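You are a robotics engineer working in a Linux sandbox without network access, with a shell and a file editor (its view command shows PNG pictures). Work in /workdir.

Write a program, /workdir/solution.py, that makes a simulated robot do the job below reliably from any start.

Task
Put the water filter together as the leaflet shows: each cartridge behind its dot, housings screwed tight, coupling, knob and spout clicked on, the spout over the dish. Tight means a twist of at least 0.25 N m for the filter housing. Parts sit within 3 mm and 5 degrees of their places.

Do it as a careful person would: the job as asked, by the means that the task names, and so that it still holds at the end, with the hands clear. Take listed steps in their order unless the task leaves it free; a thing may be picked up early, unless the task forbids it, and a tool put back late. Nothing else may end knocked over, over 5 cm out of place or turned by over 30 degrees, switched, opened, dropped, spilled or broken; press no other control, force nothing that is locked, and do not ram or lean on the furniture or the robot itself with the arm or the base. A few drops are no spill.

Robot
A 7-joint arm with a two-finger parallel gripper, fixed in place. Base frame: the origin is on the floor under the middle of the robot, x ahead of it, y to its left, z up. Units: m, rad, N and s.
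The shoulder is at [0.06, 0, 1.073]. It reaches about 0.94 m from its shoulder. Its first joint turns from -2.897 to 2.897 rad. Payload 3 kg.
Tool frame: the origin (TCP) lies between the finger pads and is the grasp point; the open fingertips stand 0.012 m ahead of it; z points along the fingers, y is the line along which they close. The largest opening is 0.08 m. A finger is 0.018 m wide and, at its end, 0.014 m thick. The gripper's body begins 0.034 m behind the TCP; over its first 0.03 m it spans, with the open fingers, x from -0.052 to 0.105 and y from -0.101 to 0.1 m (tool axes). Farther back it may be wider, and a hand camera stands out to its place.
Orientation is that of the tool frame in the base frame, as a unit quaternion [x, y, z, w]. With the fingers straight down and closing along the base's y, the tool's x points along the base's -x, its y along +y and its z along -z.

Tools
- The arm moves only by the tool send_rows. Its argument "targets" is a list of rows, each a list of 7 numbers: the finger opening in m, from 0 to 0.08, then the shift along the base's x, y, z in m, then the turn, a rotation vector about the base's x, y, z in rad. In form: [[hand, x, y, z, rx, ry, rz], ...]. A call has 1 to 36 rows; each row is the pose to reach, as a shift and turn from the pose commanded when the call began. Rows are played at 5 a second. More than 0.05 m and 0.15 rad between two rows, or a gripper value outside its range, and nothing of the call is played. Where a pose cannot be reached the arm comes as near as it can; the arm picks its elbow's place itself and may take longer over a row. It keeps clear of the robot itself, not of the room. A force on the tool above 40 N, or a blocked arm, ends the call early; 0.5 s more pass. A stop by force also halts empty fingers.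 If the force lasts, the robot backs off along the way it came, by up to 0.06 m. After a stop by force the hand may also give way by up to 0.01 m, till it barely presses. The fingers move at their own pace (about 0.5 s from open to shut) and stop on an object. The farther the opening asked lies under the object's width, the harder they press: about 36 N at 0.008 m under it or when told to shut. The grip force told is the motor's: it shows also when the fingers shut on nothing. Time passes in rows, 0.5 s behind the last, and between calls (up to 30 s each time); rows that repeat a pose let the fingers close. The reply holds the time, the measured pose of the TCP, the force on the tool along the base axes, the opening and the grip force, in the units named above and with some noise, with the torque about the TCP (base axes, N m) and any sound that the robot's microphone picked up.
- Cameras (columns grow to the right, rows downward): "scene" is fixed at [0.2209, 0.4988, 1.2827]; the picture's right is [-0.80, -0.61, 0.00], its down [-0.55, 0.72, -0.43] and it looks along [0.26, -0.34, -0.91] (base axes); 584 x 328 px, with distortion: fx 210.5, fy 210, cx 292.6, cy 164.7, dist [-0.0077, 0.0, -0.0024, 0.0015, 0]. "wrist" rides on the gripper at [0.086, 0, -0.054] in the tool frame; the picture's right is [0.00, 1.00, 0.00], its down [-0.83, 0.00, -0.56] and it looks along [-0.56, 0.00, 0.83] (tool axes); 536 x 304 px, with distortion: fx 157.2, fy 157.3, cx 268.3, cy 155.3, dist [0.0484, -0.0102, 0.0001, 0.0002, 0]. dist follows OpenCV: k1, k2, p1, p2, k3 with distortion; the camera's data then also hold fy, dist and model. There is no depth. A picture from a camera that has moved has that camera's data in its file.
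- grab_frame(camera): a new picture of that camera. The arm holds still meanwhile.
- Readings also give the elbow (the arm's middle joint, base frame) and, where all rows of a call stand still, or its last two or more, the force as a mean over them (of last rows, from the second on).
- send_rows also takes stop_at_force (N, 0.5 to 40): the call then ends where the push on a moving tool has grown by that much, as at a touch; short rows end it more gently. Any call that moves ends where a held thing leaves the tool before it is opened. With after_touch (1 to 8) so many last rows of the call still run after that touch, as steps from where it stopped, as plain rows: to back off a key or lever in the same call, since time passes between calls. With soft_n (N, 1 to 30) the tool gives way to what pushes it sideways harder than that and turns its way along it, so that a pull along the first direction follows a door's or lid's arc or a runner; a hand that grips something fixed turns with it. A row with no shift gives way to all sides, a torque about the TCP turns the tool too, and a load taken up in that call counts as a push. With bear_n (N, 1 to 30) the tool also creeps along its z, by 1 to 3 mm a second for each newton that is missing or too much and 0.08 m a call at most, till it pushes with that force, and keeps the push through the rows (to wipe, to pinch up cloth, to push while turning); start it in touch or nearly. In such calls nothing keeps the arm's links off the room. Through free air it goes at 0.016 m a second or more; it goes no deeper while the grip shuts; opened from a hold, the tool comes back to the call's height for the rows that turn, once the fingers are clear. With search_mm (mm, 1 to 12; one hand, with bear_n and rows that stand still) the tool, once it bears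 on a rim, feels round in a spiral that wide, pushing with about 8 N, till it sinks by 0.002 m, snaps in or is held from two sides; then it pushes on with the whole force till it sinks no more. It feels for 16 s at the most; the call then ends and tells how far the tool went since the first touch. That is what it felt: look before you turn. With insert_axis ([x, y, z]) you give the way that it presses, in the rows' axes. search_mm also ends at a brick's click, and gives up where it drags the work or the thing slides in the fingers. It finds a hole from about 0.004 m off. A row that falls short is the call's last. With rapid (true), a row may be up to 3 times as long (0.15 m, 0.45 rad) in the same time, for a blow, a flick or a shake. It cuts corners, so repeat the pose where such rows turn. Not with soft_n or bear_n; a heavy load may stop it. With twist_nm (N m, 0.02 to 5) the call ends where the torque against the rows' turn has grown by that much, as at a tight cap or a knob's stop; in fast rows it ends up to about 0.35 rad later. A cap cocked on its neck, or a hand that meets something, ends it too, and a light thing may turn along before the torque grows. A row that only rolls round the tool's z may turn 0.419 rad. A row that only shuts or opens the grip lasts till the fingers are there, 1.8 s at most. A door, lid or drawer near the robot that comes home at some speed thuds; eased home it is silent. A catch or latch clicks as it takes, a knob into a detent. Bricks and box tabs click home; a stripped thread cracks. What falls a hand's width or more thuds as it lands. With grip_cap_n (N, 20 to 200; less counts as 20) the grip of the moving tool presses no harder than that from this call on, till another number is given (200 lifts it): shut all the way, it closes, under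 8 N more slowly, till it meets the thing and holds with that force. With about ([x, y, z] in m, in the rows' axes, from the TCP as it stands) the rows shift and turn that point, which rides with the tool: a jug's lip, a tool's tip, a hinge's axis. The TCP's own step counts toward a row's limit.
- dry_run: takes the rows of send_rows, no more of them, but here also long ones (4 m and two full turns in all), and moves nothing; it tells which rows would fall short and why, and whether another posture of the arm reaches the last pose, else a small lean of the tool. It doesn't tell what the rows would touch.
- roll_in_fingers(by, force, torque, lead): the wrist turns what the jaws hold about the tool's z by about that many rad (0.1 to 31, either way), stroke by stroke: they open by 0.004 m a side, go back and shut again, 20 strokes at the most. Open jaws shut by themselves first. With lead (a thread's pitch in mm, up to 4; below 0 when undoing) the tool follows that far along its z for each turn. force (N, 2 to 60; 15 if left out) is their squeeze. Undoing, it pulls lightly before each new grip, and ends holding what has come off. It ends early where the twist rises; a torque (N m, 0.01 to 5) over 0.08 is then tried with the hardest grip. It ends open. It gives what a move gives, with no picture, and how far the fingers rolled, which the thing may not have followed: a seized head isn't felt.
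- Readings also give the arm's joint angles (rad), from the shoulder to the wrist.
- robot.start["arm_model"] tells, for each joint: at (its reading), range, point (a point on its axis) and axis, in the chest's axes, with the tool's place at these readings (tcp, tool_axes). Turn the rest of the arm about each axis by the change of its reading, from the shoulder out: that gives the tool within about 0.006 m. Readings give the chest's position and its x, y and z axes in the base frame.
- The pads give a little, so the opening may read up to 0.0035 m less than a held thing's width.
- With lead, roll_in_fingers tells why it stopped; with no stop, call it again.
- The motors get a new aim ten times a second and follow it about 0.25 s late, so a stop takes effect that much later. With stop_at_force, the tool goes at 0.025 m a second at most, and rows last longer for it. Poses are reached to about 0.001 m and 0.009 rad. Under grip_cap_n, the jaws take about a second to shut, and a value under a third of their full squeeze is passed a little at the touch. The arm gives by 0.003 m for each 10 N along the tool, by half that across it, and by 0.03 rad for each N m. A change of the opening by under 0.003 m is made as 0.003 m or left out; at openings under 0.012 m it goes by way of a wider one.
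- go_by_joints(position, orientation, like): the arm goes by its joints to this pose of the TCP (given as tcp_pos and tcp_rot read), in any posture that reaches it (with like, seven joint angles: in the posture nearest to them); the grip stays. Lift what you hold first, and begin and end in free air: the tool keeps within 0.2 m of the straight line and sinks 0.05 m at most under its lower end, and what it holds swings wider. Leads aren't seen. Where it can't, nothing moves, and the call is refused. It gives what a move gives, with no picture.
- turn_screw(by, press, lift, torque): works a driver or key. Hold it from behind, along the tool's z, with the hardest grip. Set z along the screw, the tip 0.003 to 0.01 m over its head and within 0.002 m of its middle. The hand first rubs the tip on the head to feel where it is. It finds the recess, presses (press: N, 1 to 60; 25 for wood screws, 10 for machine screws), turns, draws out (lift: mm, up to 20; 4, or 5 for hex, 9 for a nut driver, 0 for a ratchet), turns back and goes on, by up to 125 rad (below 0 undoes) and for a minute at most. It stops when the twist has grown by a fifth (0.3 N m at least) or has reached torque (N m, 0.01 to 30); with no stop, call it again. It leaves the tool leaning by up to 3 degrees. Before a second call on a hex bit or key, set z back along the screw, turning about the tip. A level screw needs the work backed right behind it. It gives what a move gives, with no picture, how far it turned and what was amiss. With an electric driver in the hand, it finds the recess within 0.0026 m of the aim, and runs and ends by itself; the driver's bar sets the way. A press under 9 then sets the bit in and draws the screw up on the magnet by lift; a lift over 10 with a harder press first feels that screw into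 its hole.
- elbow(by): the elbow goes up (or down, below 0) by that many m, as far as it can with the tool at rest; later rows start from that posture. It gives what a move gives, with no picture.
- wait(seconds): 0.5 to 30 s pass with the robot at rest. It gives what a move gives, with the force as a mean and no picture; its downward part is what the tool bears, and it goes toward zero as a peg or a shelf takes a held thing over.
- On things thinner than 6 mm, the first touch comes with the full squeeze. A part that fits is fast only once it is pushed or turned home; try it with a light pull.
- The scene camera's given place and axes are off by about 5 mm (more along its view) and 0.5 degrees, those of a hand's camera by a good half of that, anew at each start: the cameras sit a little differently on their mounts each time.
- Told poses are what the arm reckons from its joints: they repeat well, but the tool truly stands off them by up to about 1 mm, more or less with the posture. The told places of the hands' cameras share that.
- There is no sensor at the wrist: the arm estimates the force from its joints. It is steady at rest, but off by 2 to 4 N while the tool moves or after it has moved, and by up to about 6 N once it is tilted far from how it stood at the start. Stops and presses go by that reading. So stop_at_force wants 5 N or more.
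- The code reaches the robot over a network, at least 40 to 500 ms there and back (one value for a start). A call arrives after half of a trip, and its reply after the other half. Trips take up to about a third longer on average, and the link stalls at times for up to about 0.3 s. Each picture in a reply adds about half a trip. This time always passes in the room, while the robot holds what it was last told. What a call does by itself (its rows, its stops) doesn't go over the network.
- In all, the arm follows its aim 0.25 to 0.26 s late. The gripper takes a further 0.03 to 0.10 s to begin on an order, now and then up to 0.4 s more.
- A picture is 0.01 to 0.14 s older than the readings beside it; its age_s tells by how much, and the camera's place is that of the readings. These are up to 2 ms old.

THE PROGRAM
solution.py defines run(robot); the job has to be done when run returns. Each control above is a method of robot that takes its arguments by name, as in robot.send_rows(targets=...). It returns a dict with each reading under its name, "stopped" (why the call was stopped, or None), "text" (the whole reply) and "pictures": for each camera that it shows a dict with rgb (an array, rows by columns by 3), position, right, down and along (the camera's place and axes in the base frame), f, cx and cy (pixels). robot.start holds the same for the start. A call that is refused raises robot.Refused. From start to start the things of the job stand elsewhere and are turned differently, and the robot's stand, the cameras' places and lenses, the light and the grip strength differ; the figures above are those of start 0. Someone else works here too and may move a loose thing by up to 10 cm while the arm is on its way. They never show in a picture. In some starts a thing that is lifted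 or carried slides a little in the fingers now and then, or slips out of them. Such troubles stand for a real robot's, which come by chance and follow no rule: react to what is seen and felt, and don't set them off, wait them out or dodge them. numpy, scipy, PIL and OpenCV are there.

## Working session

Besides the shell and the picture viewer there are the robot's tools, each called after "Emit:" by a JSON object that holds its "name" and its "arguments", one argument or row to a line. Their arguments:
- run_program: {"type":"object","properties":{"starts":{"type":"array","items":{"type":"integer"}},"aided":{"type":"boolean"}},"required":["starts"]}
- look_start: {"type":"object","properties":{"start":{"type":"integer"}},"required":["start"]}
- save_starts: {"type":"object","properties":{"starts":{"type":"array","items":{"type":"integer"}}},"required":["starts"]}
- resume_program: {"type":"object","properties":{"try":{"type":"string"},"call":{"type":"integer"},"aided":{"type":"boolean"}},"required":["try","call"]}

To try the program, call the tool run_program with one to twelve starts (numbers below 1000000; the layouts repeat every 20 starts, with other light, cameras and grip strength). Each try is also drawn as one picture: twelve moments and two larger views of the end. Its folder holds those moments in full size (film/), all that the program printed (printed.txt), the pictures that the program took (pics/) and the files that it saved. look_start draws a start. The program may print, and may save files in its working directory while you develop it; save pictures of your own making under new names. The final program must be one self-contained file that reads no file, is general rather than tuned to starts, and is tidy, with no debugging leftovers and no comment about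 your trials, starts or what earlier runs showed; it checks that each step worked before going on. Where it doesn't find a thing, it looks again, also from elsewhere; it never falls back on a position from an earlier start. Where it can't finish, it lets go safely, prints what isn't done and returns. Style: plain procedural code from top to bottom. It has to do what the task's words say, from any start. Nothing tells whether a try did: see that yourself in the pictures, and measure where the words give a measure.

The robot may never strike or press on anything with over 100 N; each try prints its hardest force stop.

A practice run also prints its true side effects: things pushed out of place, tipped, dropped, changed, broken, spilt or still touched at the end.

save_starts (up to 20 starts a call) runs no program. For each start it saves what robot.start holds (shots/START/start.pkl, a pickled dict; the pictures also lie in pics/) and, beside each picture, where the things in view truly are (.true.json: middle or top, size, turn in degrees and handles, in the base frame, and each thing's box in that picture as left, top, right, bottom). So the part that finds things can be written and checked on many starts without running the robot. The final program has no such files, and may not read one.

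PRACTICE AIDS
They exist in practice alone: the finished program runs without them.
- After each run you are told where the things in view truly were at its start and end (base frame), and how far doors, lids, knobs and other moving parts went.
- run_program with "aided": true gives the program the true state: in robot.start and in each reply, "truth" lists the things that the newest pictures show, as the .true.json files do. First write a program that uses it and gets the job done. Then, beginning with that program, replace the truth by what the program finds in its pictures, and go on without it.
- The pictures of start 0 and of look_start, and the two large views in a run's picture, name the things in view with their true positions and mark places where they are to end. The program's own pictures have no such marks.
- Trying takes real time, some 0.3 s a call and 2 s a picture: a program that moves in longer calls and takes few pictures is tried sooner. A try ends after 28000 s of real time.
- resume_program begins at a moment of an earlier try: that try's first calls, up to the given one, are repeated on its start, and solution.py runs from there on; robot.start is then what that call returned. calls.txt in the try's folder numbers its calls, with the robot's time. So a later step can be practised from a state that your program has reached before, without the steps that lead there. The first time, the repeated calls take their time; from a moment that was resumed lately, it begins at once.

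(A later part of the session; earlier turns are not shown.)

```bash
cd /workdir; cat > lg.sh <<'EOF'
#!/bin/bash
# usage: lg.sh run from to
f=$(ls -d runs/$1*)/printed.txt
sed -n "${2:-1},${3:-9999}p" $f | sed -E 's/ \| stops so far[^|]*//; s/ q stops so far.*//; s/ q mean force: \[[^]]*\]//; s/ T\[[^]]*\]//; s/send_ //; s/the commanded pose is now the measured one//; s/\(the readings are from after the stop\)//' | grep -v ' look$' | cut -c1-${W:-210}
EOF
chmod +x lg.sh; ./lg.sh 006 1 125
```

```text
== pick dish
    plan 2.992 315 [0.0, 0.035, 0.0] [-0.3472, 0.3742, 0.0001, 2.7928, 0.0003, -0.0253, 0.4379] [-0.2386, -0.3674, -0.0142, 2.8854, -0.0087, 0.6237, 0.5405]
#1  t2 p[0.1524, 0.35, 1.0421] F[0.0, -0.1, 0.0] w0.074
    travel 0 False
#2 go_by  t6 p[0.3921, -0.0855, 0.927] F[-1.6, 0.2, -2.9] w0.074 q[-0.2, -0.4, -0.0, 2.9, -0.0, 0.6, 0.5] 
#3  t8 p[0.3919, -0.0848, 0.7741] F[-2.9, 2.4, -2.1] w0.074 q 
#4  t10 p[0.3922, -0.1199, 0.774] F[-2.2, 0.1, -2.7] w0.074
    q [-0.365, 0.25, 0.014, 2.827, -0.005, 0.065, 0.44]
    found [1.2563, 1.7139, 0.0] 0.7714
#6  t12 p[0.3933, -0.118, 0.7542] F[-0.8, 1.3, -2.0] w0.074 q 
#7 {'stop_at_force': 8} t14 p[0.3935, -0.118, 0.7437] F[-0.6, -0.4, -2.7] w0.074
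#8  t16 p[0.3939, -0.1186, 0.7439] F[-0.9, 1.5, -0.1] w0.0547
#10  t18 p[0.3928, -0.1182, 0.7733] F[-1.2, -0.4, -3.0] w0.0547 q 
#11  t20 p[0.3943, -0.0839, 0.7746] F[-2.8, 0.5, -1.8] w0.0547 q 
#12  t22 p[0.394, -0.0842, 0.9347] F[-2.8, 2.2, -2.2] w0.0547 q 
== place dish
    plan 0.3374 0 [0.0, 0.0, 0.0] [0.0352, 0.3794, 0.0001, 2.7512, 0.0002, 0.0111, -0.0349] [0.0353, -0.3057, -0.0, 2.8021, 0.0, 0.6453, -0.0347]
    travel 0 False
#13 go_by  t24 p[0.4283, 0.0139, 0.9353] F[-1.6, 0.3, -2.8] w0.0547 q[0.0, -0.3, -0.0, 2.8, 0.0, 0.6, -0.0] 
#14  t27 p[0.4281, 0.0128, 0.7573] F[-2.3, 0.7, -1.1] w0.0547
    base [-1.0619, 0.2922, 0.0] 3.97 0.9057
    held [-1.0227, 0.5925, -0.0014] 0.4159
    miss [-2.1131, 0.1085, -11.3251]
#16  t29 p[0.4261, 0.0122, 0.7574] F[-3.1, 1.5, -3.4] w0.0547
    base [0.4925, 0.5191, 0.0] 4.009 0.9038
    held [-0.9599, 0.4399, -0.001] 0.3894
    miss [0.6268, 1.0555, -11.5275]
#18  t31 p[0.4269, 0.0129, 0.7572] F[-1.4, 0.5, -2.0] w0.0547
    expect z 0.7457
#19 {'stop_at_force': 6} t33 p[0.4265, 0.0131, 0.751] F[-1.7, 1.9, -2.3] w0.0547 q stopped in row 4: the force on the tool changed by as much as was asked; the commanded pose now lies on the row's line, as far 
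    left 5.328
#21  t35 p[0.4264, 0.0131, 0.751] F[-1.7, 1.9, -2.1] w0.0667
#22  t37 p[0.4262, 0.0131, 0.7706] F[-1.3, 1.8, -1.6] w0.0667 q 
    placed [-0.3635, -0.3925, 1.62] 0.8053
#24  t38 p[0.4264, 0.0131, 0.7706] F[-1.4, 1.8, -1.6] w0.0667
#25  t41 p[0.4262, 0.0139, 0.9358] F[-2.0, 1.0, -1.8] w0.0667 q 
== pick knob
    plan 0.5722 90 [0.0, 0.0, 0.0] [-1.5951, 0.8384, 0.8561, 2.2986, -1.2684, 0.6288, -1.3068] [-2.112, 0.5569, 1.5213, 2.4137, -0.7692, 0.8616, -1.608]
#26  t42 p[0.4265, 0.0139, 0.9354] F[-1.2, 1.3, -2.0] w0.0487
    travel 0.53 True
#27 go_by  t46 p[0.4379, -0.2626, 1.0158] F[-0.8, 0.8, -1.6] w0.0487 q[-1.1, -0.2, 0.5, 2.4, 0.1, 0.9, -1.6] 
#28 go_by  t49 p[0.4581, -0.2615, 0.9275] F[-1.4, 0.8, -1.9] w0.0487 q[-2.1, 0.6, 1.5, 2.4, -0.8, 0.9, -1.6] 
#29  t52 p[0.4586, -0.2609, 0.7706] F[-3.0, 0.5, -1.0] w0.0487
    q [-1.62, 0.745, 0.902, 2.34, -1.15, 0.621, -1.375]
    found [-1.1256, 0.2914, 0.0] 0.4143
#31  t54 p[0.4574, -0.2609, 0.7508] F[-2.0, 1.8, -1.6] w0.0487 q 
#32 {'stop_at_force': 8} t56 p[0.4575, -0.2608, 0.7409] F[-2.0, 0.5, -2.8] w0.0487
#33  t57 p[0.4577, -0.2608, 0.741] F[-1.6, 0.6, -2.7] w0.0309
#35  t60 p[0.4573, -0.2606, 0.7714] F[-0.9, 1.2, -2.6] w0.0309 q 
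#36  t62 p[0.4571, -0.2612, 0.9321] F[-0.7, -1.3, -1.3] w0.0309 q 
== place knob
    plan 0.02485 0 [0.0, 0.0, 0.0] [0.04, 0.3652, 0.0, 2.6079, 0.0002, 0.1686, -0.0302] [0.0401, -0.1336, -0.0001, 2.6332, 0.0, 0.6421, -0.0301]
    travel 0.53 True
#37 go_by  t66 p[0.4456, -0.2498, 1.0118] F[-1.6, 0.5, -1.3] w0.0309 q[-1.2, -0.2, 0.6, 2.4, 0.2, 0.9, -1.6] 
#38 go_by  t69 p[0.4829, 0.0174, 0.9322] F[-1.6, 0.3, -2.3] w0.0309 q[0.0, -0.1, 0.0, 2.6, 0.0, 0.6, -0.0] 
#39  t72 p[0.4838, 0.0168, 0.785] F[-1.7, 0.6, -1.4] w0.0309
    base [-0.009, -0.1908, 0.0] 4.193 0.6972
    held [1.0516, 0.8199, -0.0076] 0.4762
    miss [1.0663, -0.6992, -17.7647]
#41  t74 p[0.4841, 0.016, 0.7848] F[-0.8, 2.3, -1.8] w0.0309
    base [-0.1943, -0.0879, 0.0] 4.139 0.6892
    held [1.0314, 0.8223, -0.007] 0.4286
    miss [0.2455, 0.0122, -17.6313]
#43  t76 p[0.4851, 0.0166, 0.7846] F[-2.2, 1.5, -0.8] w0.0309
    expect z 0.767
#44 {'stop_at_force': 6} t79 p[0.4848, 0.0159, 0.7685] F[-1.1, 1.5, 1.5] w0.0309 | stopped in row 9: the force on the tool changed by as much as was asked; the commanded pose now lies on the row's line, as far 
    left 1.531
#45 {'bear_n': 9.333333333333334} t81 p[0.4845, 0.0158, 0.7678] F[-5.1, 1.5, 9.1] w0.0309
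    left 0.8313
#46 {'bear_n': 18.666666666666668} t84 p[0.4843, 0.0159, 0.7662] F[-8.0, 1.2, 18.4] w0.0309 | heard: snap
    left -0.7687
#47 {'bear_n': 28.0} t86 p[0.4848, 0.0158, 0.7649] F[-11.6, 1.6, 27.8] w0.0307
    left -2.069
#48  t88 p[0.4848, 0.0158, 0.7649] F[-10.3, 1.6, 22.4] w0.0307
    left -2.069
#49  t89 p[0.4849, 0.0158, 0.7649] F[-7.8, 1.6, 14.3] w0.0307
    left -2.069
#50  t91 p[0.4849, 0.0158, 0.7649] F[-5.2, 1.6, 6.1] w0.0307
    left -2.069
#52  t94 p[0.4849, 0.0158, 0.7649] F[-0.6, 0.8, -0.4] w0.0427
#53  t95 p[0.4845, 0.0158, 0.7819] F[-0.1, 1.3, -2.2] w0.0427 q 
    placed [-3.7223, -0.0888, 3.2748] 0.6714
#55  t97 p[0.4845, 0.0156, 0.7853] F[-2.0, 1.3, -3.0] w0.0427 q 
#56  t99 p[0.4841, 0.0164, 0.932] F[-0.4, -0.5, -2.7] w0.0427 q 
== pick coupling
    plan 0.5676 240 [-0.0247, 0.0247, 0.0] [-0.2663, 0.4559, 0.0001, 2.574, 0.0002, 0.1117, 1.8278] [-0.2185, -0.1996, -0.0042, 2.723, -0.0014, 0.6183, 1.8728]
#57  t100 p[0.4844, 0.0164, 0.9317] F[-0.3, -0.6, -2.5] w0.0377
    travel 0 False
#58 go_by  t104 p[0.4463, -0.0872, 0.9273] F[-2.5, 0.5, -0.2] w0.0377 q[-0.2, -0.2, 0.0, 2.7, 0.0, 0.6, 1.9] 
#59  t107 p[0.4462, -0.0872, 0.7735] F[-0.6, 3.1, -1.6] w0.0377 q 
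#60  t108 p[0.4706, -0.1121, 0.774] F[-2.3, -0.1, -3.3] w0.0377
    q [-0.176, 0.346, -0.065, 2.608, 0.122, 0.19, 1.737]
    found [1.6938, 0.8593, 0.0] 0.9701
#62  t111 p[0.4731, -0.1116, 0.7512] F[-1.4, 1.7, -1.9] w0.0377 q 
#63 {'stop_at_force': 8} t113 p[0.4729, -0.11, 0.7409] F[-2.4, -0.7, -0.2] w0.0377
#64  t114 p[0.4726, -0.1107, 0.7411] F[-2.8, 0.9, -2.4] w0.0181
#66  t117 p[0.4721, -0.1108, 0.7738] F[-1.2, 0.8, -3.8] w0.0181 q 
#67  t118 p[0.4482, -0.086, 0.7743] F[-0.4, 0.7, -1.6] w0.0181 q 
#68  t120 p[0.4478, -0.0863, 0.9318] F[-1.7, 1.8, -2.9] w0.0181 q 
== place coupling
    plan 0.6592 330 [0.0, 0.0, 0.0] [0.5954, 0.4993, 0.0, 2.314, 0.0001, 0.3285, 1.0466] [0.5954, 0.103, -0.0, 2.3359, 0.0, 0.7027, 1.0466]
    travel 0 False
#69 go_by  t123 p[0.4862, 0.2869, 0.933] F[-2.4, 0.0, -1.8] w0.0181 q[0.6, 0.1, 0.0, 2.3, -0.0, 0.7, 1.0] 
#70  t127 p[0.4847, 0.2899, 0.7849] F[-1.2, 1.1, -2.4] w0.0181
    base [1.2196, -0.6896, 0.0] 3.851 0.6798
    held [-0.7299, 1.3903, 0.0058] 1
    miss [1.1616, -3.0733, -17.7257]
#72  t129 p[0.4859, 0.2868, 0.7849] F[-2.1, 1.0, -2.5] w0.0181
    base [0.0136, 0.0843, 0.0] 3.825 0.6854
```

```bash
cd /workdir; ls; wc -l src/*.py exp1.py; cat src/a_arm.py src/b_shapes.py
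```

```text
body.py
dv.py
exp1.py
fit0.py
lg.sh
lib0.py
pics
q.pkl
q2.pkl
runs
shots
solution.py
src
start0
t1.py
t2.py
t3.py
t4.py
t5.py
t6.py
tools.py
v
  190 src/a_arm.py
  130 src/b_shapes.py
  184 src/c_vision.py
  162 src/d_move.py
   41 src/z_dev.py
   65 exp1.py
  772 total
import math

import cv2
import numpy as np
from scipy.spatial.transform import Rotation

TABLE = 0.72
UP = np.array([0.0, 0.0, 1.0])
MM = 0.001

ARM = {}


# ---------------------------------------------------------------- geometry

def unit(v):
    return v / np.maximum(np.linalg.norm(v, axis=-1, keepdims=True), 1e-12)


def turn(vector):
    return Rotation.from_rotvec(vector).as_matrix()


def turn_of(matrix):
    return Rotation.from_matrix(matrix).as_rotvec()


def heading(angle):
    return np.array([math.cos(angle), math.sin(angle), 0.0])


def wrap(angle):
    return (angle + math.pi) % (2 * math.pi) - math.pi


def tool_down(yaw, lean=0.0):
    """Fingers down and the hand camera facing along yaw; lean swings the fingertips that way."""
    return turn(UP * yaw) @ turn([0.0, -lean, 0.0]) @ np.diag([-1.0, 1.0, -1.0])


def circle(radius, count):
    angles = np.arange(count) * 2 * math.pi / count
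    return radius * np.stack([np.cos(angles), np.sin(angles), 0 * angles], 1)


# ---------------------------------------------------------------- the arm's kinematics and room to move

HAND_BOXES = MM * np.array([
    [[-32, -50, -105], [32, 50, -34]],
    [[-25, -104, -125], [25, 104, -34]],
    [[-32, -102, -148], [32, 0, -100]],
    [[-52, -26, -80], [-25, 26, -34]],
    [[64, -17, -80], [107, 17, -33]],
    [[30, -7, -100], [70, 7, -58]]])
WRIST_RADIUS = 0.045
MAST = np.array([[-0.18, 0.18, 0.74], [-0.18, 0.18, 1.6]])


def learn_arm(start):
    model = start["arm_model"]
    axes = np.array(start["chest axes"]).T
    chest = np.array(start["chest position"])
    ARM["at"] = np.array(model["at"])
    ARM["low"], ARM["high"] = np.array(model["range"]).T
    ARM["point"] = np.array(model["point"]) @ axes.T + chest
    ARM["axis"] = unit(np.array(model["axis"]) @ axes.T)
    ARM["tcp"] = axes @ model["tcp"] + chest
    ARM["tool"] = Rotation.from_matrix(axes @ np.array(model["tool_axes"]).T).as_matrix()


def chain(q):
    """Joint points, joint axes, TCP and tool axes for each row of joint angles."""
    rot = np.tile(np.eye(3), (len(q), 1, 1))
    shift = np.zeros((len(q), 3))
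    points, axes = [], []
    for i in range(7):
        points.append(rot @ ARM["point"][i] + shift)
        axes.append(rot @ ARM["axis"][i])
        step = turn(axes[i] * (q[:, i:i + 1] - ARM["at"][i]))
        rot = step @ rot
        shift = np.einsum("nij,nj->ni", step, shift - points[i]) + points[i]
    return np.stack(points, 1), np.stack(axes, 1), rot @ ARM["tcp"] + shift, rot @ ARM["tool"]


def solve_joints(q, pos, rot, rounds):
    """Joint angles near q that reach the poses, and which of them do."""
    q = q.copy()
    for _ in range(rounds + 1):
        points, axes, tcp, tool = chain(q)
        miss = np.hstack([pos - tcp, 0.3 * turn_of(rot @ tool.transpose(0, 2, 1))])
        jac = np.concatenate([np.cross(axes, tcp[:, None] - points), 0.3 * axes], 2)
        room = np.minimum(q - ARM["low"], ARM["high"] - q)
        ease = np.clip(room / 0.3, 0.02, 1.0)[:, :, None]
        gram = jac.transpose(0, 2, 1) @ (ease * jac) + 2e-5 * np.eye(6)
        step = ((ease * jac) @ np.linalg.solve(gram, miss[:, :, None]))[:, :, 0]
        step /= np.maximum(1.0, np.abs(step).max(1, keepdims=True) / 0.35)
        q = np.clip(q + step, ARM["low"] + 0.02, ARM["high"] - 0.02)
    return q, np.linalg.norm(miss, axis=1) < 0.001


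def postures(pos, rot):
    """Various postures for each pose: the joint angles and the index of the pose that they reach."""
    swings = [(0.0, 0.0)] + [(side * s, lift) for side in (1, -1)
                             for s, lift in ((0.5, -0.3), (0.5, 0.4), (1.1, -0.5), (1.1, 0.6), (1.6, 1.0), (1.6, -1.0))]
    index = np.repeat(np.arange(len(pos)), len(swings))
    swing, lift = np.tile(swings, (len(pos), 1)).T
    pos, rot = pos[index], rot[index]
    bearing = np.arctan2(pos[:, 1], pos[:, 0] - ARM["point"][0, 0])
    yaw = np.arctan2(-rot[:, 0, 1], rot[:, 1, 1])
    middle = (ARM["low"][6] + ARM["high"][6]) / 2
    roll = wrap(bearing - yaw - middle) + middle
    one = np.ones(len(pos))
    seeds = np.stack([bearing + swing, lift, -swing, 2.5 * one, lift * swing * 0.6, 0.8 * one, roll], 1)
    q, good = solve_joints(np.clip(seeds, ARM["low"] + 0.2, ARM["high"] - 0.2), pos, rot, 24)
    return q[good], index[good]


def segment_distance(points, a, b):
    """Distances (n, m) from points (m, 3) or (n, m, 3) to n segments."""
    along = (b - a)[:, None]
    rel = points - a[:, None]
    part = np.clip((rel * along).sum(2) / (along * along).sum(2), 0.0, 1.0)
    return np.linalg.norm(rel - part[:, :, None] * along, axis=2)


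def finger_boxes(opening):
    half = opening / 2
    boxes = [[[-0.0095, half, -0.012], [0.0095, half + 0.015, 0.012]],
             [[-0.011, half, -0.034], [0.011, half + 0.026, -0.012]]]
    return np.array(boxes + [[[lo[0], -hi[1], lo[2]], [hi[0], -lo[1], hi[2]]] for lo, hi in boxes])


def hand_room(pos, rot, cloud, boxes):
    """The gap between the hand, at each of the poses, and the cloud (x, y, z, radius) or the table."""
    gaps = np.full(len(pos), 0.1)
    for i in range(len(pos)):
        local = (cloud[:, :3] - pos[i]) @ rot[i]
        near = (np.abs(local[:, :2]).max(1) < 0.15) & (local[:, 2] < 0.22)
        if near.any():
            local = local[near]
            out = np.maximum(boxes[:, None, 0] - local, local - boxes[:, None, 1])
            gap = np.linalg.norm(np.maximum(out, 0.0), axis=2) + np.minimum(out.max(2), 0.0)
            side = np.hypot(local[:, 0], local[:, 1]) - WRIST_RADIUS
            wrist = np.hypot(np.maximum(side, 0.0), np.maximum(local[:, 2] + 0.095, 0.0))
            gaps[i] = (np.minimum(gap.min(0), wrist) - cloud[near, 3]).min()
    slope = rot[:, None, 2]
    lowest = pos[:, 2] + np.minimum(HAND_BOXES[:, 0] * slope, HAND_BOXES[:, 1] * slope).sum(2).min(1)
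    return np.minimum(gaps, lowest - TABLE - 0.008)


def arm_room(q, cloud):
    """For each posture, the gap from the forearm and wrist to the cloud, and from the arm to the robot itself."""
    points, axes, tcp, tool = chain(q)
    wrist, side, fore = points[:, 5], axes[:, 5], axes[:, 4]
    links = [(wrist - 0.01 * side, wrist + 0.08 * side, 0.053),
             (wrist, tcp - 0.21 * tool[:, :, 2], 0.05),
             (wrist + 0.085 * side, wrist + 0.06 * side - 0.19 * fore, 0.04),
             (wrist - 0.22 * fore, points[:, 3], 0.06)]
    tall = cloud[cloud[:, 2] > TABLE + 0.1]
    room = np.full(len(q), 0.1)
    for a, b, radius in links:
        if len(tall):
            room = np.minimum(room, (segment_distance(tall[None, :, :3], a, b) - tall[:, 3]).min(1) - radius)
    knobs = MM * np.array([[86, 0, -56, 28], [0, 80, -58, 30], [0, -80, -58, 30], [0, 80, -100, 30], [0, -75, -120, 34],
                           [0, 0, -60, 45], [0, 0, -140, 46], [0, 0, -210, 50], [0, 0, -270, 48]])
    balls = np.concatenate([tcp[:, None] + np.einsum("nij,kj->nki", tool, knobs[:, :3]),
                            np.stack([wrist, wrist + 0.08 * side, wrist + 0.07 * side - 0.1 * fore], 1)], 1)
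    radii = np.r_[knobs[:, 3], 0.053, 0.053, 0.04]
    shoulder = points[:, 0]
    body = [(shoulder - 0.33 * UP, shoulder - 0.24 * UP, 0.075), (shoulder - 0.24 * UP, shoulder, 0.062),
            (shoulder - 0.075 * axes[:, 1], shoulder + 0.075 * axes[:, 1], 0.06),
            (shoulder - 0.08 * axes[:, 1], shoulder - 0.14 * UP, 0.055),
            (shoulder + 0.08 * axes[:, 1], shoulder + 0.14 * axes[:, 2], 0.055)]
    own = np.full(len(q), 0.1)
    for a, b, radius in body:
        own = np.minimum(own, (segment_distance(balls, a, b) - radii).min(1) - radius)
    elbow = np.stack([points[:, 2], points[:, 3] + 0.06 * axes[:, 3], points[:, 3] - 0.06 * axes[:, 3]], 1)
    own = np.minimum(own, segment_distance(elbow, MAST[:1], MAST[1:]).min(1) - 0.09)
    return room, own


def posture_cost(q, cloud):
    room, own = arm_room(q, cloud)
    limit = np.minimum(q - ARM["low"], ARM["high"] - q)
    return (gap_cost(room - 0.004) + 0.6 * gap_cost(own - 0.012)
            + 8 * (np.maximum(0.25 - limit, 0.0) ** 2).sum(1) * 4 + 0.1 * q[:, 4] ** 2 + 0.03 * q[:, 2] ** 2)


def gap_cost(gap):
    return (np.maximum(0.022 - gap, 0.0) / 0.012) ** 3


# ---------------------------------------------------------------- what the things look like (mm, from the middle of the foot)
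# A tube is (x, y, foot, top, outer radius, inner radius, edges that show); the letters stand for the outer top rim,
# the inner top rim, the rim of the foot and the sides. A wire is (points, radius); a box is (low, high corner).

def arc(x, z, radius, first, last):
    return [[x + radius * math.cos(a), 0.0, z + radius * math.sin(a)] for a in np.radians(np.linspace(first, last, 7))]


def line(a, b, count):
    return np.linspace(a, b, count).tolist()


NECKS = [np.array([0.0, y, 30.0]) * MM for y in (80, 0, -80)]
NIPPLE = np.array([0.5, 128.8, 30.0]) * MM
STEM = np.array([-21.7, -141.4, 30.0]) * MM
SOCKET = np.array([25.2, -141.3, 30.0]) * MM
SEAT = np.array([-77.8, -141.3, 6.0]) * MM
DOTS = [circle(7.0, 16)[:, [2, 0, 1]] + [-45.0, y, 15.0] for y in (80, 0, -80)]
SPOUT_LINE = (line([0, 0, 42], [0, 0, 138], 20)[:-1] + arc(-26, 138, 26, 0, 90)
              + line([-26, 0, 164], [-85, 0, 164], 13)[1:-1] + arc(-85, 146, 18, 90, 180)
              + line([-103, 0, 146], [-103, 0, 126], 5)[1:])
CARTRIDGE = {"tubes": [(0, 0, 0, 6, 18, 0, "b"), (0, 0, 6, 83, 17.4, 0, "s"), (0, 0, 83, 90, 18, 0, "tb"),
                       (0, 0, 90, 102, 6.8, 0, "ts")]}
SHAPES = {
    "base": {"tubes": [(0, y, 30, 47, 21.9, 19, "tibs") for y in (80, 0, -80)]
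             + [(0, y, 29.8, 30, 4.6, 0, "t") for y in (80, 0, -80)]
             + [(25.2, -141.3, 30, 46.5, 12.9, 8, "ti"), (-21.7, -141.4, 30, 43, 4.5, 0, ""),
                (0.5, 128.8, 30, 43, 4, 0, ""), (-77.8, -141.3, 6, 12, 32, 29, "")],
             "boxes": [([-44.5, -174, 0], [44.5, 144, 29.5]), ([-110, -173, 0], [-45, -109, 6])],
             "wires": [(np.vstack([dot, dot[:1]]), 0.0) for dot in DOTS]},
    "dish": {"tubes": [(0, 0, 0, 18, 28, 25, "tbs"), (0, 0, 3, 14, 25, 20, "i"), (0, 0, 0, 3, 25, 0, "")]},
    "grille": {"tubes": [(0, 0, 1, 7, 23.5, 0, "tb")]},
    "knob": {"tubes": [(0, 0, 0, 21.3, 15.3, 0, "tbs")]},
    "coupling": {"tubes": [(0, 0, 0, 22, 10, 0, "bs"), (0, 0, 26.5, 28, 7.5, 3, "ti"), (0, 0, 22, 26.5, 6, 0, "")]},
    "seal": {"wires": [(np.vstack([circle(25.0, 48), [[25.0, 0, 0]]]) + [0, 0, 2], 2.2)]},
    "sediment": CARTRIDGE, "carbon": CARTRIDGE, "ceramic": CARTRIDGE,
    "cap": {"tubes": [(0, 0, 0, 17.8, 13.9, 0, "tbs")]},
    "housing": {"tubes": [(0, 0, 109, 130, 17.5, 0, "tbs")], "glass": [(0, 0, 0, 109, 26.4, 0, "bs")]},
    "spout": {"tubes": [(0, 0, 14, 33, 11.5, 0, "s")], "wires": [(np.array(SPOUT_LINE), 6.0)]},
}


def make_thing(kind, pos, rot=None):
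    return {"kind": kind, "pos": np.array(pos, float), "rot": np.eye(3) if rot is None else rot}


def place_in(thing, local):
    return thing["pos"] + local @ thing["rot"].T


def yaw_of(thing):
    return math.atan2(thing["rot"][1, 0], thing["rot"][0, 0])


def cloud_of(thing):
    """Balls (x, y, z, radius) that cover the thing's surface."""
    shape = SHAPES[thing["kind"]]
    balls = []
    for x, y, foot, top, radius, _, _ in shape.get("tubes", []) + shape.get("glass", []):
        for z in np.linspace(top, foot, 1 + int((top - foot) // 14)):
            rim = circle(radius, max(4, int(radius * 0.7))) + [x, y, z]
            balls.append(np.c_[rim, np.zeros(len(rim))])
    for points, radius in shape.get("wires", []):
        if radius:
            balls.append(np.c_[points, np.full(len(points), radius)])
    for low, high in shape.get("boxes", []):
        x, y = np.meshgrid(*[np.linspace(low[i], high[i], 2 + int((high[i] - low[i]) // 16)) for i in (0, 1)])
        balls.append(np.c_[x.ravel(), y.ravel(), np.full(x.size, high[2]), np.zeros(x.size)])
    balls = np.vstack(balls) * MM
    return np.c_[place_in(thing, balls[:, :3]), balls[:, 3]]


def outline(thing, eye):
    """Points on the edges that the thing shows from eye, and the directions in which those edges run."""
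    shape = SHAPES[thing["kind"]]
    eye = (eye - thing["pos"]) @ thing["rot"] / MM
    points, ways = [], []
    for x, y, foot, top, outer, inner, edges in shape.get("tubes", []) + shape.get("glass", []):
        for letter, radius, z in (("t", outer, top), ("i", inner, top), ("b", outer, foot)):
            if letter in edges:
                ring = circle(1.0, int(10 + 1.7 * radius))
                points.append(ring * radius + [x, y, z])
                ways.append(np.cross(UP, ring))
        if "s" in edges:
            bearing = math.atan2(eye[1] - y, eye[0] - x)
            spread = math.acos(min(1.0, outer / math.hypot(eye[0] - x, eye[1] - y)))
            heights = np.linspace(foot + 1.5, top - 1.5, 3 + int((top - foot) // 4))
            for angle in (bearing + spread, bearing - spread):
                points.append(heading(angle) * outer + [x, y, 0] + np.outer(heights, UP))
                ways.append(np.tile(UP, (len(heights), 1)))
    for path, radius in shape.get("wires", []):
        middle, way = (path[1:] + path[:-1]) / 2, unit(path[1:] - path[:-1])
        side = unit(np.cross(way, middle - eye))
        for sign in (1, -1) if radius else (0,):
            points.append(middle + sign * radius * side)
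            ways.append(way)
    return place_in(thing, np.vstack(points) * MM), np.vstack(ways) @ thing["rot"].T


def through_boxes(start, way, boxes):
    """Whether the rays from start to start + way pass through any of the boxes."""
    way = np.where(np.abs(way) < 1e-9, 1e-9, way)
    a, b = (boxes[:, None, 0] - start) / way, (boxes[:, None, 1] - start) / way
    return (np.maximum(np.minimum(a, b).max(2), 0.0) < np.minimum(np.maximum(a, b).min(2), 1.0)).any(0)


def covered(points, eye, thing, margin):
    """Which points the thing, grown by margin (mm), hides from eye."""
    shape = SHAPES[thing["kind"]]
    start = (points - thing["pos"]) @ thing["rot"] / MM
    way = (eye - points) @ thing["rot"] / MM
    hidden = np.zeros(len(points), bool)
    rise = np.where(np.abs(way[:, 2]) < 1e-6, 1e-6, way[:, 2])
    flat = way[:, :2]
    for x, y, foot, top, outer, inner, _ in shape.get("tubes", []):
        ends = np.sort(np.stack([foot - margin - start[:, 2], top + margin - start[:, 2]]) / rise, 0).clip(0.0, 1.0)
        rel = start[:, :2] - [x, y]
        closest = np.clip(-(rel * flat).sum(1) / np.maximum((flat * flat).sum(1), 1e-9), ends[0], ends[1])
        radii = np.linalg.norm(rel + np.stack([closest, ends[0], ends[1]])[:, :, None] * flat, axis=2)
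        if top - foot + 2 * margin > 0:
            hidden |= (ends[1] > ends[0]) & (radii[0] < outer + margin) & (radii.max(0) > inner - margin * (inner > 0))
    if "boxes" in shape:
        hidden |= through_boxes(start, way, np.array(shape["boxes"], float))
    if margin > 0:
        for path, radius in shape.get("wires", []):
            if radius:
                hidden |= segment_distance(path[None], start, start + way).min(1) < radius + margin + 0.5
    return hidden
```

```bash
cd /workdir; cat src/c_vision.py src/d_move.py
```

```text
# ---------------------------------------------------------------- pictures

CAMERA = {"error": np.zeros(6)}
WORLD = {}


def learn_camera(start):
    """Where the hand camera is said to sit on the tool."""
    picture = start["pictures"]["wrist"]
    CAMERA["at"] = (picture["position"] - ARM["tcp"]) @ ARM["tool"]
    CAMERA["axes"] = ARM["tool"].T @ np.array([picture["right"], picture["down"], picture["along"]]).T
    CAMERA["error"] = np.zeros(6)


def make_view(picture, opening):
    told = Rotation.from_matrix(np.array([picture["right"], picture["down"], picture["along"]]).T).as_matrix()
    tool = told @ CAMERA["axes"].T
    image = cv2.GaussianBlur(picture["rgb"].astype(np.float32), (0, 0), 0.7)
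    view = {"image": image, "told": told, "told at": np.array(picture["position"]), "opening": opening,
            "tool": tool, "tcp": picture["position"] - tool @ CAMERA["at"],
            "focal": np.array([picture["f"], picture.get("fy", picture["f"])]),
            "middle": np.array([picture["cx"], picture["cy"]]), "dist": np.array(picture.get("dist", np.zeros(5))),
            "slopes": [cv2.Sobel(image, cv2.CV_32F, *way, ksize=3, scale=0.125) for way in ((1, 0), (0, 1))]}
    return aim_view(view)


def aim_view(view):
    view["eye"] = view["told at"] + view["told"] @ CAMERA["error"][:3]
    view["axes"] = view["told"] @ turn(CAMERA["error"][3:])
    return view


def project(view, points):
    """Pixels of the points; far outside the picture for those that aren't in front of the camera."""
    local = (points - view["eye"]) @ view["axes"]
    depth = np.maximum(local[..., 2], 1e-6)
    x, y = np.clip(local[..., 0] / depth, -1.9, 1.9), np.clip(local[..., 1] / depth, -1.3, 1.3)
    k1, k2, p1, p2, k3 = view["dist"]
    r2 = x * x + y * y
    gain = 1 + r2 * (k1 + r2 * (k2 + r2 * k3))
    bent = np.stack([x * gain + 2 * p1 * x * y + p2 * (r2 + 2 * x * x), y * gain + p1 * (r2 + 2 * y * y) + 2 * p2 * x * y], -1)
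    return np.where(((np.abs(x) < 1.9) & (np.abs(y) < 1.3) & (depth > 0.02))[..., None],
                    bent * view["focal"] + view["middle"], -1000.0)


def in_picture(view, pixels, border=3):
    height, width = view["image"].shape[:2]
    return ((pixels > border) & (pixels < [width - 1 - border, height - 1 - border])).all(-1)


def sample(image, pixels):
    flat = pixels.reshape(-1, 2).astype(np.float32)
    padded = np.resize(flat, (-(-len(flat) // 512), 512, 2))
    values = cv2.remap(image, padded, None, cv2.INTER_LINEAR, borderMode=cv2.BORDER_REPLICATE)
    return values.reshape(-1, *image.shape[2:])[:len(flat)].reshape(pixels.shape[:-1] + image.shape[2:])


def behind_fingers(view, points):
    """Which points the fingers hide; they are grown by the uncertainty of the camera's place."""
    half = view["opening"] / 2
    boxes = np.array([[[-0.012, half - 0.002, -0.014], [0.012, half + 0.017, 0.014]],
                      [[-0.013, half + 0.002, -0.024], [0.013, half + 0.025, -0.008]],
                      [[-0.014, half - 0.002, -0.04], [0.014, half + 0.03, -0.022]],
                      [[-0.034, -0.11, -0.1], [0.034, 0.11, -0.032]]])
    mirrored = boxes[:3] * [1, -1, 1]
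    mirrored[:, :, 1] = mirrored[:, ::-1, 1]
    start = (points - view["tcp"]) @ view["tool"]
    return through_boxes(start, (view["eye"] - points) @ view["tool"], np.vstack([boxes, mirrored]))


def seen_edges(view, thing, others):
    """The thing's edge points that show in the view, their pixels and the edges' normals in the picture."""
    points, ways = outline(thing, view["eye"])
    pixels = project(view, points)
    show = in_picture(view, pixels) & ~covered(points, view["eye"], thing, -0.3) & ~behind_fingers(view, points)
    for other in others:
        if show.any():
            show[show] = ~covered(points[show], view["eye"], other, 1.0)
    points, pixels = points[show], pixels[show]
    run = unit(project(view, points + 1e-4 * ways[show]) - pixels)
    return points, pixels, np.stack([-run[:, 1], run[:, 0]], 1)


def edge_strength(view, pixels, normals):
    """Contrast across the edges at these pixels, from 0 to 1."""
    across = sum(sample(view["slopes"][i], pixels) * normals[..., i:i + 1] for i in (0, 1))
    along = sum(sample(view["slopes"][i], pixels) * normals[..., 1 - i:2 - i] * (1 - 2 * i) for i in (0, 1))
    level = sample(view["image"], pixels).mean(-1) + 25
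    contrast = np.maximum(np.linalg.norm(across, axis=-1) - np.linalg.norm(along, axis=-1), 0.0) / level
    return contrast / (contrast + 0.06)


def nearest_edges(view, pixels, normals, reach):
    """How far along its normal each pixel lies from an edge in the picture, and that edge's weight."""
    steps = np.arange(-reach - 0.25, reach + 0.3, 0.25)
    spots = pixels[:, None] + steps[:, None] * normals[:, None]
    across = sum(sample(view["slopes"][i], spots) * normals[:, None, i:i + 1] for i in (0, 1))
    slope = cv2.GaussianBlur(np.linalg.norm(across, axis=2), (5, 1), 1.0, borderType=cv2.BORDER_REPLICATE)
    peaks = (slope[:, 1:-1] >= slope[:, :-2]) & (slope[:, 1:-1] > slope[:, 2:])
    merit = slope[:, 1:-1] * peaks * np.exp(-(steps[1:-1] / reach) ** 2)
    best, rows = merit.argmax(1) + 1, np.arange(len(pixels))
    before, peak, after = slope[rows, best - 1], slope[rows, best], slope[rows, best + 1]
    offset = steps[best] + 0.125 * np.clip((before - after) / np.minimum(before - 2 * peak + after, -1e-6), -1, 1)
    contrast = peak / (sample(view["image"], pixels).mean(-1) + 25)
    return offset, (merit.max(1) > 0) * np.clip((contrast - 0.02) / 0.1, 0.0, 1.0)


def pixel_rates(view, points, pixels, normals):
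    """Pixels along the normals for each metre that the points move along x, y and z."""
    return np.stack([((project(view, points + 1e-4 * way) - pixels) * normals).sum(1) / 1e-4 for way in np.eye(3)], 1)


def fit_thing(views, thing, others, freedom, pivot=None, reaches=(3.0, 2.0, 1.5, 1.25), calibrate=False):
    """Move the thing till its edges lie on those in the views.

    Each column of freedom is a shift and a turn about pivot that is as likely as the others. With calibrate,
    the camera's place on the hand is fitted too. Returns the thing and the share of its edges that were found."""
    thing = dict(thing)
    pivot = np.zeros(3) if pivot is None else (pivot - thing["pos"]) @ thing["rot"]
    count = freedom.shape[1]
    spread = np.array([0.005, 0.005, 0.005, 0.01, 0.01, 0.01]) * calibrate
    gone = np.r_[np.zeros(count), calibrate * CAMERA["error"] / np.maximum(spread, 1e-9)]
    share = 0.0
    for reach in reaches:
        rates, offsets, weights = [], [], []
        centre = place_in(thing, pivot)
        for view in views:
            points, pixels, normals = seen_edges(aim_view(view), thing, others)
            if len(points) < 8:
                continue
            rate = pixel_rates(view, points, pixels, normals)
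            own = np.hstack([rate, np.cross(points - centre, rate)]) @ freedom
            camera = -np.hstack([rate @ view["told"], np.cross(points - view["eye"], rate) @ view["told"]]) * spread
            offset, weight = nearest_edges(view, pixels, normals, reach)
            rates.append(np.hstack([own, camera]))
            offsets.append(offset)
            weights.append(weight)
        if not rates:
            return thing, 0.0
        rates, offsets, weights = np.vstack(rates), np.concatenate(offsets), np.concatenate(weights)
        step = np.zeros(count + 6)
        for _ in range(5):
            trust = weights / (1 + ((offsets - rates @ step) / (0.35 * reach)) ** 2) ** 1.5
            step = np.linalg.solve(rates.T @ (rates * trust[:, None]) + np.eye(count + 6), rates.T @ (trust * offsets) - gone)
        gone += step
        twist = freedom @ step[:count]
        thing["rot"] = turn(twist[3:]) @ thing["rot"]
        thing["pos"] = centre + twist[:3] - thing["rot"] @ pivot
        CAMERA["error"] = CAMERA["error"] + step[count:] * spread
        share = float(((np.abs(offsets - rates @ step) < 0.7) & (weights > 0.1)).mean())
    return thing, share


def shift_scores(views, thing, others, shifts):
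    """The mean edge contrast of the thing's outline for each small shift of it."""
    total, count = np.zeros(len(shifts)), 0
    for view in views:
        points, pixels, normals = seen_edges(view, thing, others)
        if len(points) >= 8:
            every = slice(None, None, 1 + len(points) // 150)
            moved = project(view, points[every] + shifts[:, None])
            total += (edge_strength(view, moved, normals[every]) * in_picture(view, moved)).sum(1)
            count += len(points[every])
    return total / max(count, 1)


def square(reach, step):
    line_ = np.arange(-round(reach / step), round(reach / step) + 1) * step
    x, y = np.meshgrid(line_, line_)
    return np.c_[x.ravel(), y.ravel(), np.zeros(x.size)]


STANDING = np.diag([0.01, 0.01, 0, 0, 0, 0])[:, :2]
TURNING = np.diag([0.01, 0.01, 0, 0, 0, 0.05])[:, [0, 1, 5]]


def locate(views, thing, others, reach=0.008):
    """Find a standing thing that is within reach of where it is thought to be."""
    shifts = square(reach, reach / 10)
    shifts = shifts[shift_scores(views, thing, others, shifts).argmax()]
    freedom = TURNING if thing["kind"] in ("base", "spout") else STANDING
    return fit_thing(views, dict(thing, pos=thing["pos"] + shifts), others, freedom)


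# ---------------------------------------------------------------- moving

HAND = {}
OVER_ALL = TABLE + 0.195


class Trouble(Exception):
    """A step didn't go as it should."""


def note(reply):
    HAND.update(pos=np.array(reply["tcp_pos"]), rot=Rotation.from_quat(reply["tcp_rot"]).as_matrix(),
                q=np.array(reply["joint angles"]), width=reply["width"], force=np.array(reply["wrist_force"]),
                torque=np.array(reply["torque"]), text=reply["text"], stopped=reply["stopped"])
    return reply["stopped"]


def play(robot, steps, **options):
    """Send rows of shift and turn with the present opening; returns why the call was stopped, if it was."""
    return note(robot.send_rows(targets=[[HAND["opening"], *map(float, step)] for step in steps], **options))


def glide(robot, shift, spin=(0, 0, 0), pace=0.03, rest=1, **options):
    """Go straight by shift and spin, at pace (m for each row)."""
    step = np.r_[shift, spin]
    count = int(min(36 - rest, max(1, math.ceil(max(np.linalg.norm(shift) / pace, np.linalg.norm(spin) / 0.13)))))
    return play(robot, [step * min(1.0, (i + 1) / count) for i in range(count + rest)], **options)


def move(robot, pos, rot=None, **options):
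    spin = np.zeros(3) if rot is None else turn_of(rot @ HAND["rot"].T)
    return glide(robot, pos - HAND["pos"], spin, **options)


def set_fingers(robot, opening, **options):
    HAND["opening"] = float(np.clip(opening, 0.0, 0.08))
    return play(robot, np.zeros((3, 6)), **options)


def look(robot):
    return make_view(robot.grab_frame(camera="wrist")["pictures"]["wrist"], HAND["width"])


def others_than(*names):
    return [thing for name, thing in WORLD.items() if name not in names]


def cloud_without(*names):
    return np.vstack([cloud_of(thing) for thing in others_than(*names)] + [np.zeros((0, 4))])


def load_box(held):
    """The box, in the tool's axes, round a held thing."""
    if held is None:
        return np.zeros((0, 2, 3))
    balls = cloud_of(held)
    return np.array([[(balls[:, :3] - balls[:, 3:]).min(0), (balls[:, :3] + balls[:, 3:]).max(0)]])


def hand_cost(pos, rot, cloud, opening, load):
    near = cloud[np.linalg.norm(cloud[:, :2] - pos[:, :2].mean(0), axis=1) < 0.2 + np.ptp(pos[:, :2], axis=0).max()]
    return (gap_cost(hand_room(pos, rot, near, HAND_BOXES))
            + gap_cost(hand_room(pos, rot, near, np.vstack([finger_boxes(opening), load])) + 0.013))


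def plan_visit(goals, rots, dislike, rise, opening, cloud, held=None):
    """Choose among goal poses, and the way to it: down from above, in from the side and down by rise."""
    load = load_box(held)
    top = OVER_ALL + max([0.012] + list(load[:, 1, 2]))
    hovers = goals + rise * UP
    cost = dislike + np.maximum(hand_cost(goals, rots, cloud, opening, load[:0]), hand_cost(hovers, rots, cloud, opening, load[:0]))
    chosen = np.argsort(cost)[:30]
    q, index = postures(goals[chosen], rots[chosen])
    if not len(q):
        raise Trouble("the place is out of reach")
    index = chosen[index]
    total = cost[index] + posture_cost(q, cloud)
    keep = []
    for i in np.argsort(total):
        if len(keep) < 24 and all(index[i] != index[k] or np.abs(q[i] - q[k]).max() > 0.3 for k in keep):
            keep.append(i)
    q, index, total = q[keep], index[keep], total[keep]
    best = None
    for offset in np.vstack([np.zeros((1, 3))] + [circle(radius, 8) for radius in (0.035, 0.08, 0.13)]):
        extra = 8 * np.linalg.norm(offset) + 0.2 * offset.any()
        live = np.flatnonzero(total + extra < (best["cost"] if best else np.inf))
        if not len(live):
            break
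        poses, back = np.unique(index[live], return_inverse=True)
        sides = hovers[poses] + offset
        tops = np.c_[sides[:, :2], np.maximum(sides[:, 2], top)]
        legs = [np.linspace(goals[poses], hovers[poses], 2 + int(rise / 0.04))[1:],
                np.linspace(hovers[poses], sides, 1 + math.ceil(np.linalg.norm(offset) / 0.025))[1:],
                np.linspace(sides, tops, 8)[1:]]
        joints, worst, along = q[live], np.zeros(len(live)), np.zeros(len(poses))
        for leg, stations in enumerate(legs):
            for station in stations:
                joints, good = solve_joints(joints, station[back], rots[poses][back], 4)
                worst = np.maximum(worst, posture_cost(joints, cloud) + 100 * ~good)
                if leg:
                    along = np.maximum(along, hand_cost(station, rots[poses], cloud, opening, load))
        sums = total[live] + worst + along[back] + extra
        k = sums.argmin()
        if best is None or sums[k] < best["cost"]:
            i = index[live[k]]
            best = {"cost": sums[k], "choice": i, "goal": goals[i], "rot": rots[i], "hover": hovers[i], "offset": offset,
                    "top": tops[back[k]], "joints": joints[k], "final": q[live[k]]}
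    return best


def swing_cost(first, last, cloud, held):
    """How near to anything the arm comes when its joints go straight from one posture to the other."""
    q = np.linspace(first, last, 24)
    _, _, tcp, tool = chain(q)
    room, own = arm_room(q, cloud)
    hand = hand_room(tcp, tool, cloud, np.vstack([HAND_BOXES, finger_boxes(0.08), load_box(held)]))
    sag = min(tcp[0, 2], tcp[-1, 2]) - tcp[:, 2].min()
    stray = segment_distance(tcp[None], tcp[:1], tcp[-1:] + 1e-6).max()
    return (gap_cost(np.minimum(room, hand) - 0.008).max() + gap_cost(own).max()
            + 20 * (sag > 0.04) + 20 * (stray > 0.17) + 10 * max(0.0, 0.7 + tool[:, 2, 2].max()))


def swing(robot, pos, rot, joints):
    quat = Rotation.from_matrix(rot).as_quat()
    return note(robot.go_by_joints(position=pos.tolist(), orientation=quat.tolist(), like=joints.tolist()))


def travel(robot, pos, rot, joints, cloud, held=None):
    """Go through the free air above the things, by way of a point farther from them if need be."""
    routes = [(swing_cost(HAND["q"], joints, cloud, held), None)]
    if routes[0][0] > 0.5:
        between = (HAND["q"] + joints) / 2
        _, _, tcp, tool = chain(between[None])
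        bearing = math.atan2(*(tcp[0] - ARM["point"][0])[[1, 0]])
        level = tool_down(math.atan2(-tool[0, 0, 1], tool[0, 1, 1]))
        height = max(pos[2], HAND["pos"][2])
        vias = np.array([ARM["point"][0] * [1, 1, 0] + radius * heading(bearing + aside) + (height + lift) * UP
                         for radius in (0.3, 0.38, 0.46) for lift in (0.02, 0.08, 0.16) for aside in (0, -0.3, 0.3)])
        q, good = solve_joints(np.tile(between, (len(vias), 1)), vias, np.tile(level, (len(vias), 1, 1)), 20)
        for via, posture in zip(vias[good], q[good]):
            cost = max(swing_cost(HAND["q"], posture, cloud, held), swing_cost(posture, joints, cloud, held))
            routes.append((cost + 0.3 + 0.1 * np.abs(posture - between).sum(), (via, level, posture)))
    cost, via = min(routes, key=lambda route: route[0])
    debug("travel", round(cost, 2), via is not None)
    return (via is not None and swing(robot, *via)) or swing(robot, pos, rot, joints)


def arrive(robot, plan, cloud, held=None):
    stopped = travel(robot, plan["top"], plan["rot"], plan["joints"], cloud, held)
    if not stopped and plan["offset"].any():
        stopped = move(robot, plan["hover"] + plan["offset"], plan["rot"], pace=0.02, rest=0)
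    return stopped or move(robot, plan["hover"], plan["rot"], pace=0.02, rest=2)


def depart(robot, plan):
    lift = np.array([*HAND["pos"][:2], max(plan["hover"][2], HAND["pos"][2])])
    stopped = move(robot, lift, pace=0.01, rest=0)
    if not stopped and plan["offset"].any():
        stopped = move(robot, lift + plan["offset"], pace=0.02, rest=0)
    return stopped or move(robot, np.array([*HAND["pos"][:2], max(plan["top"][2], HAND["pos"][2])]), rest=0)
```

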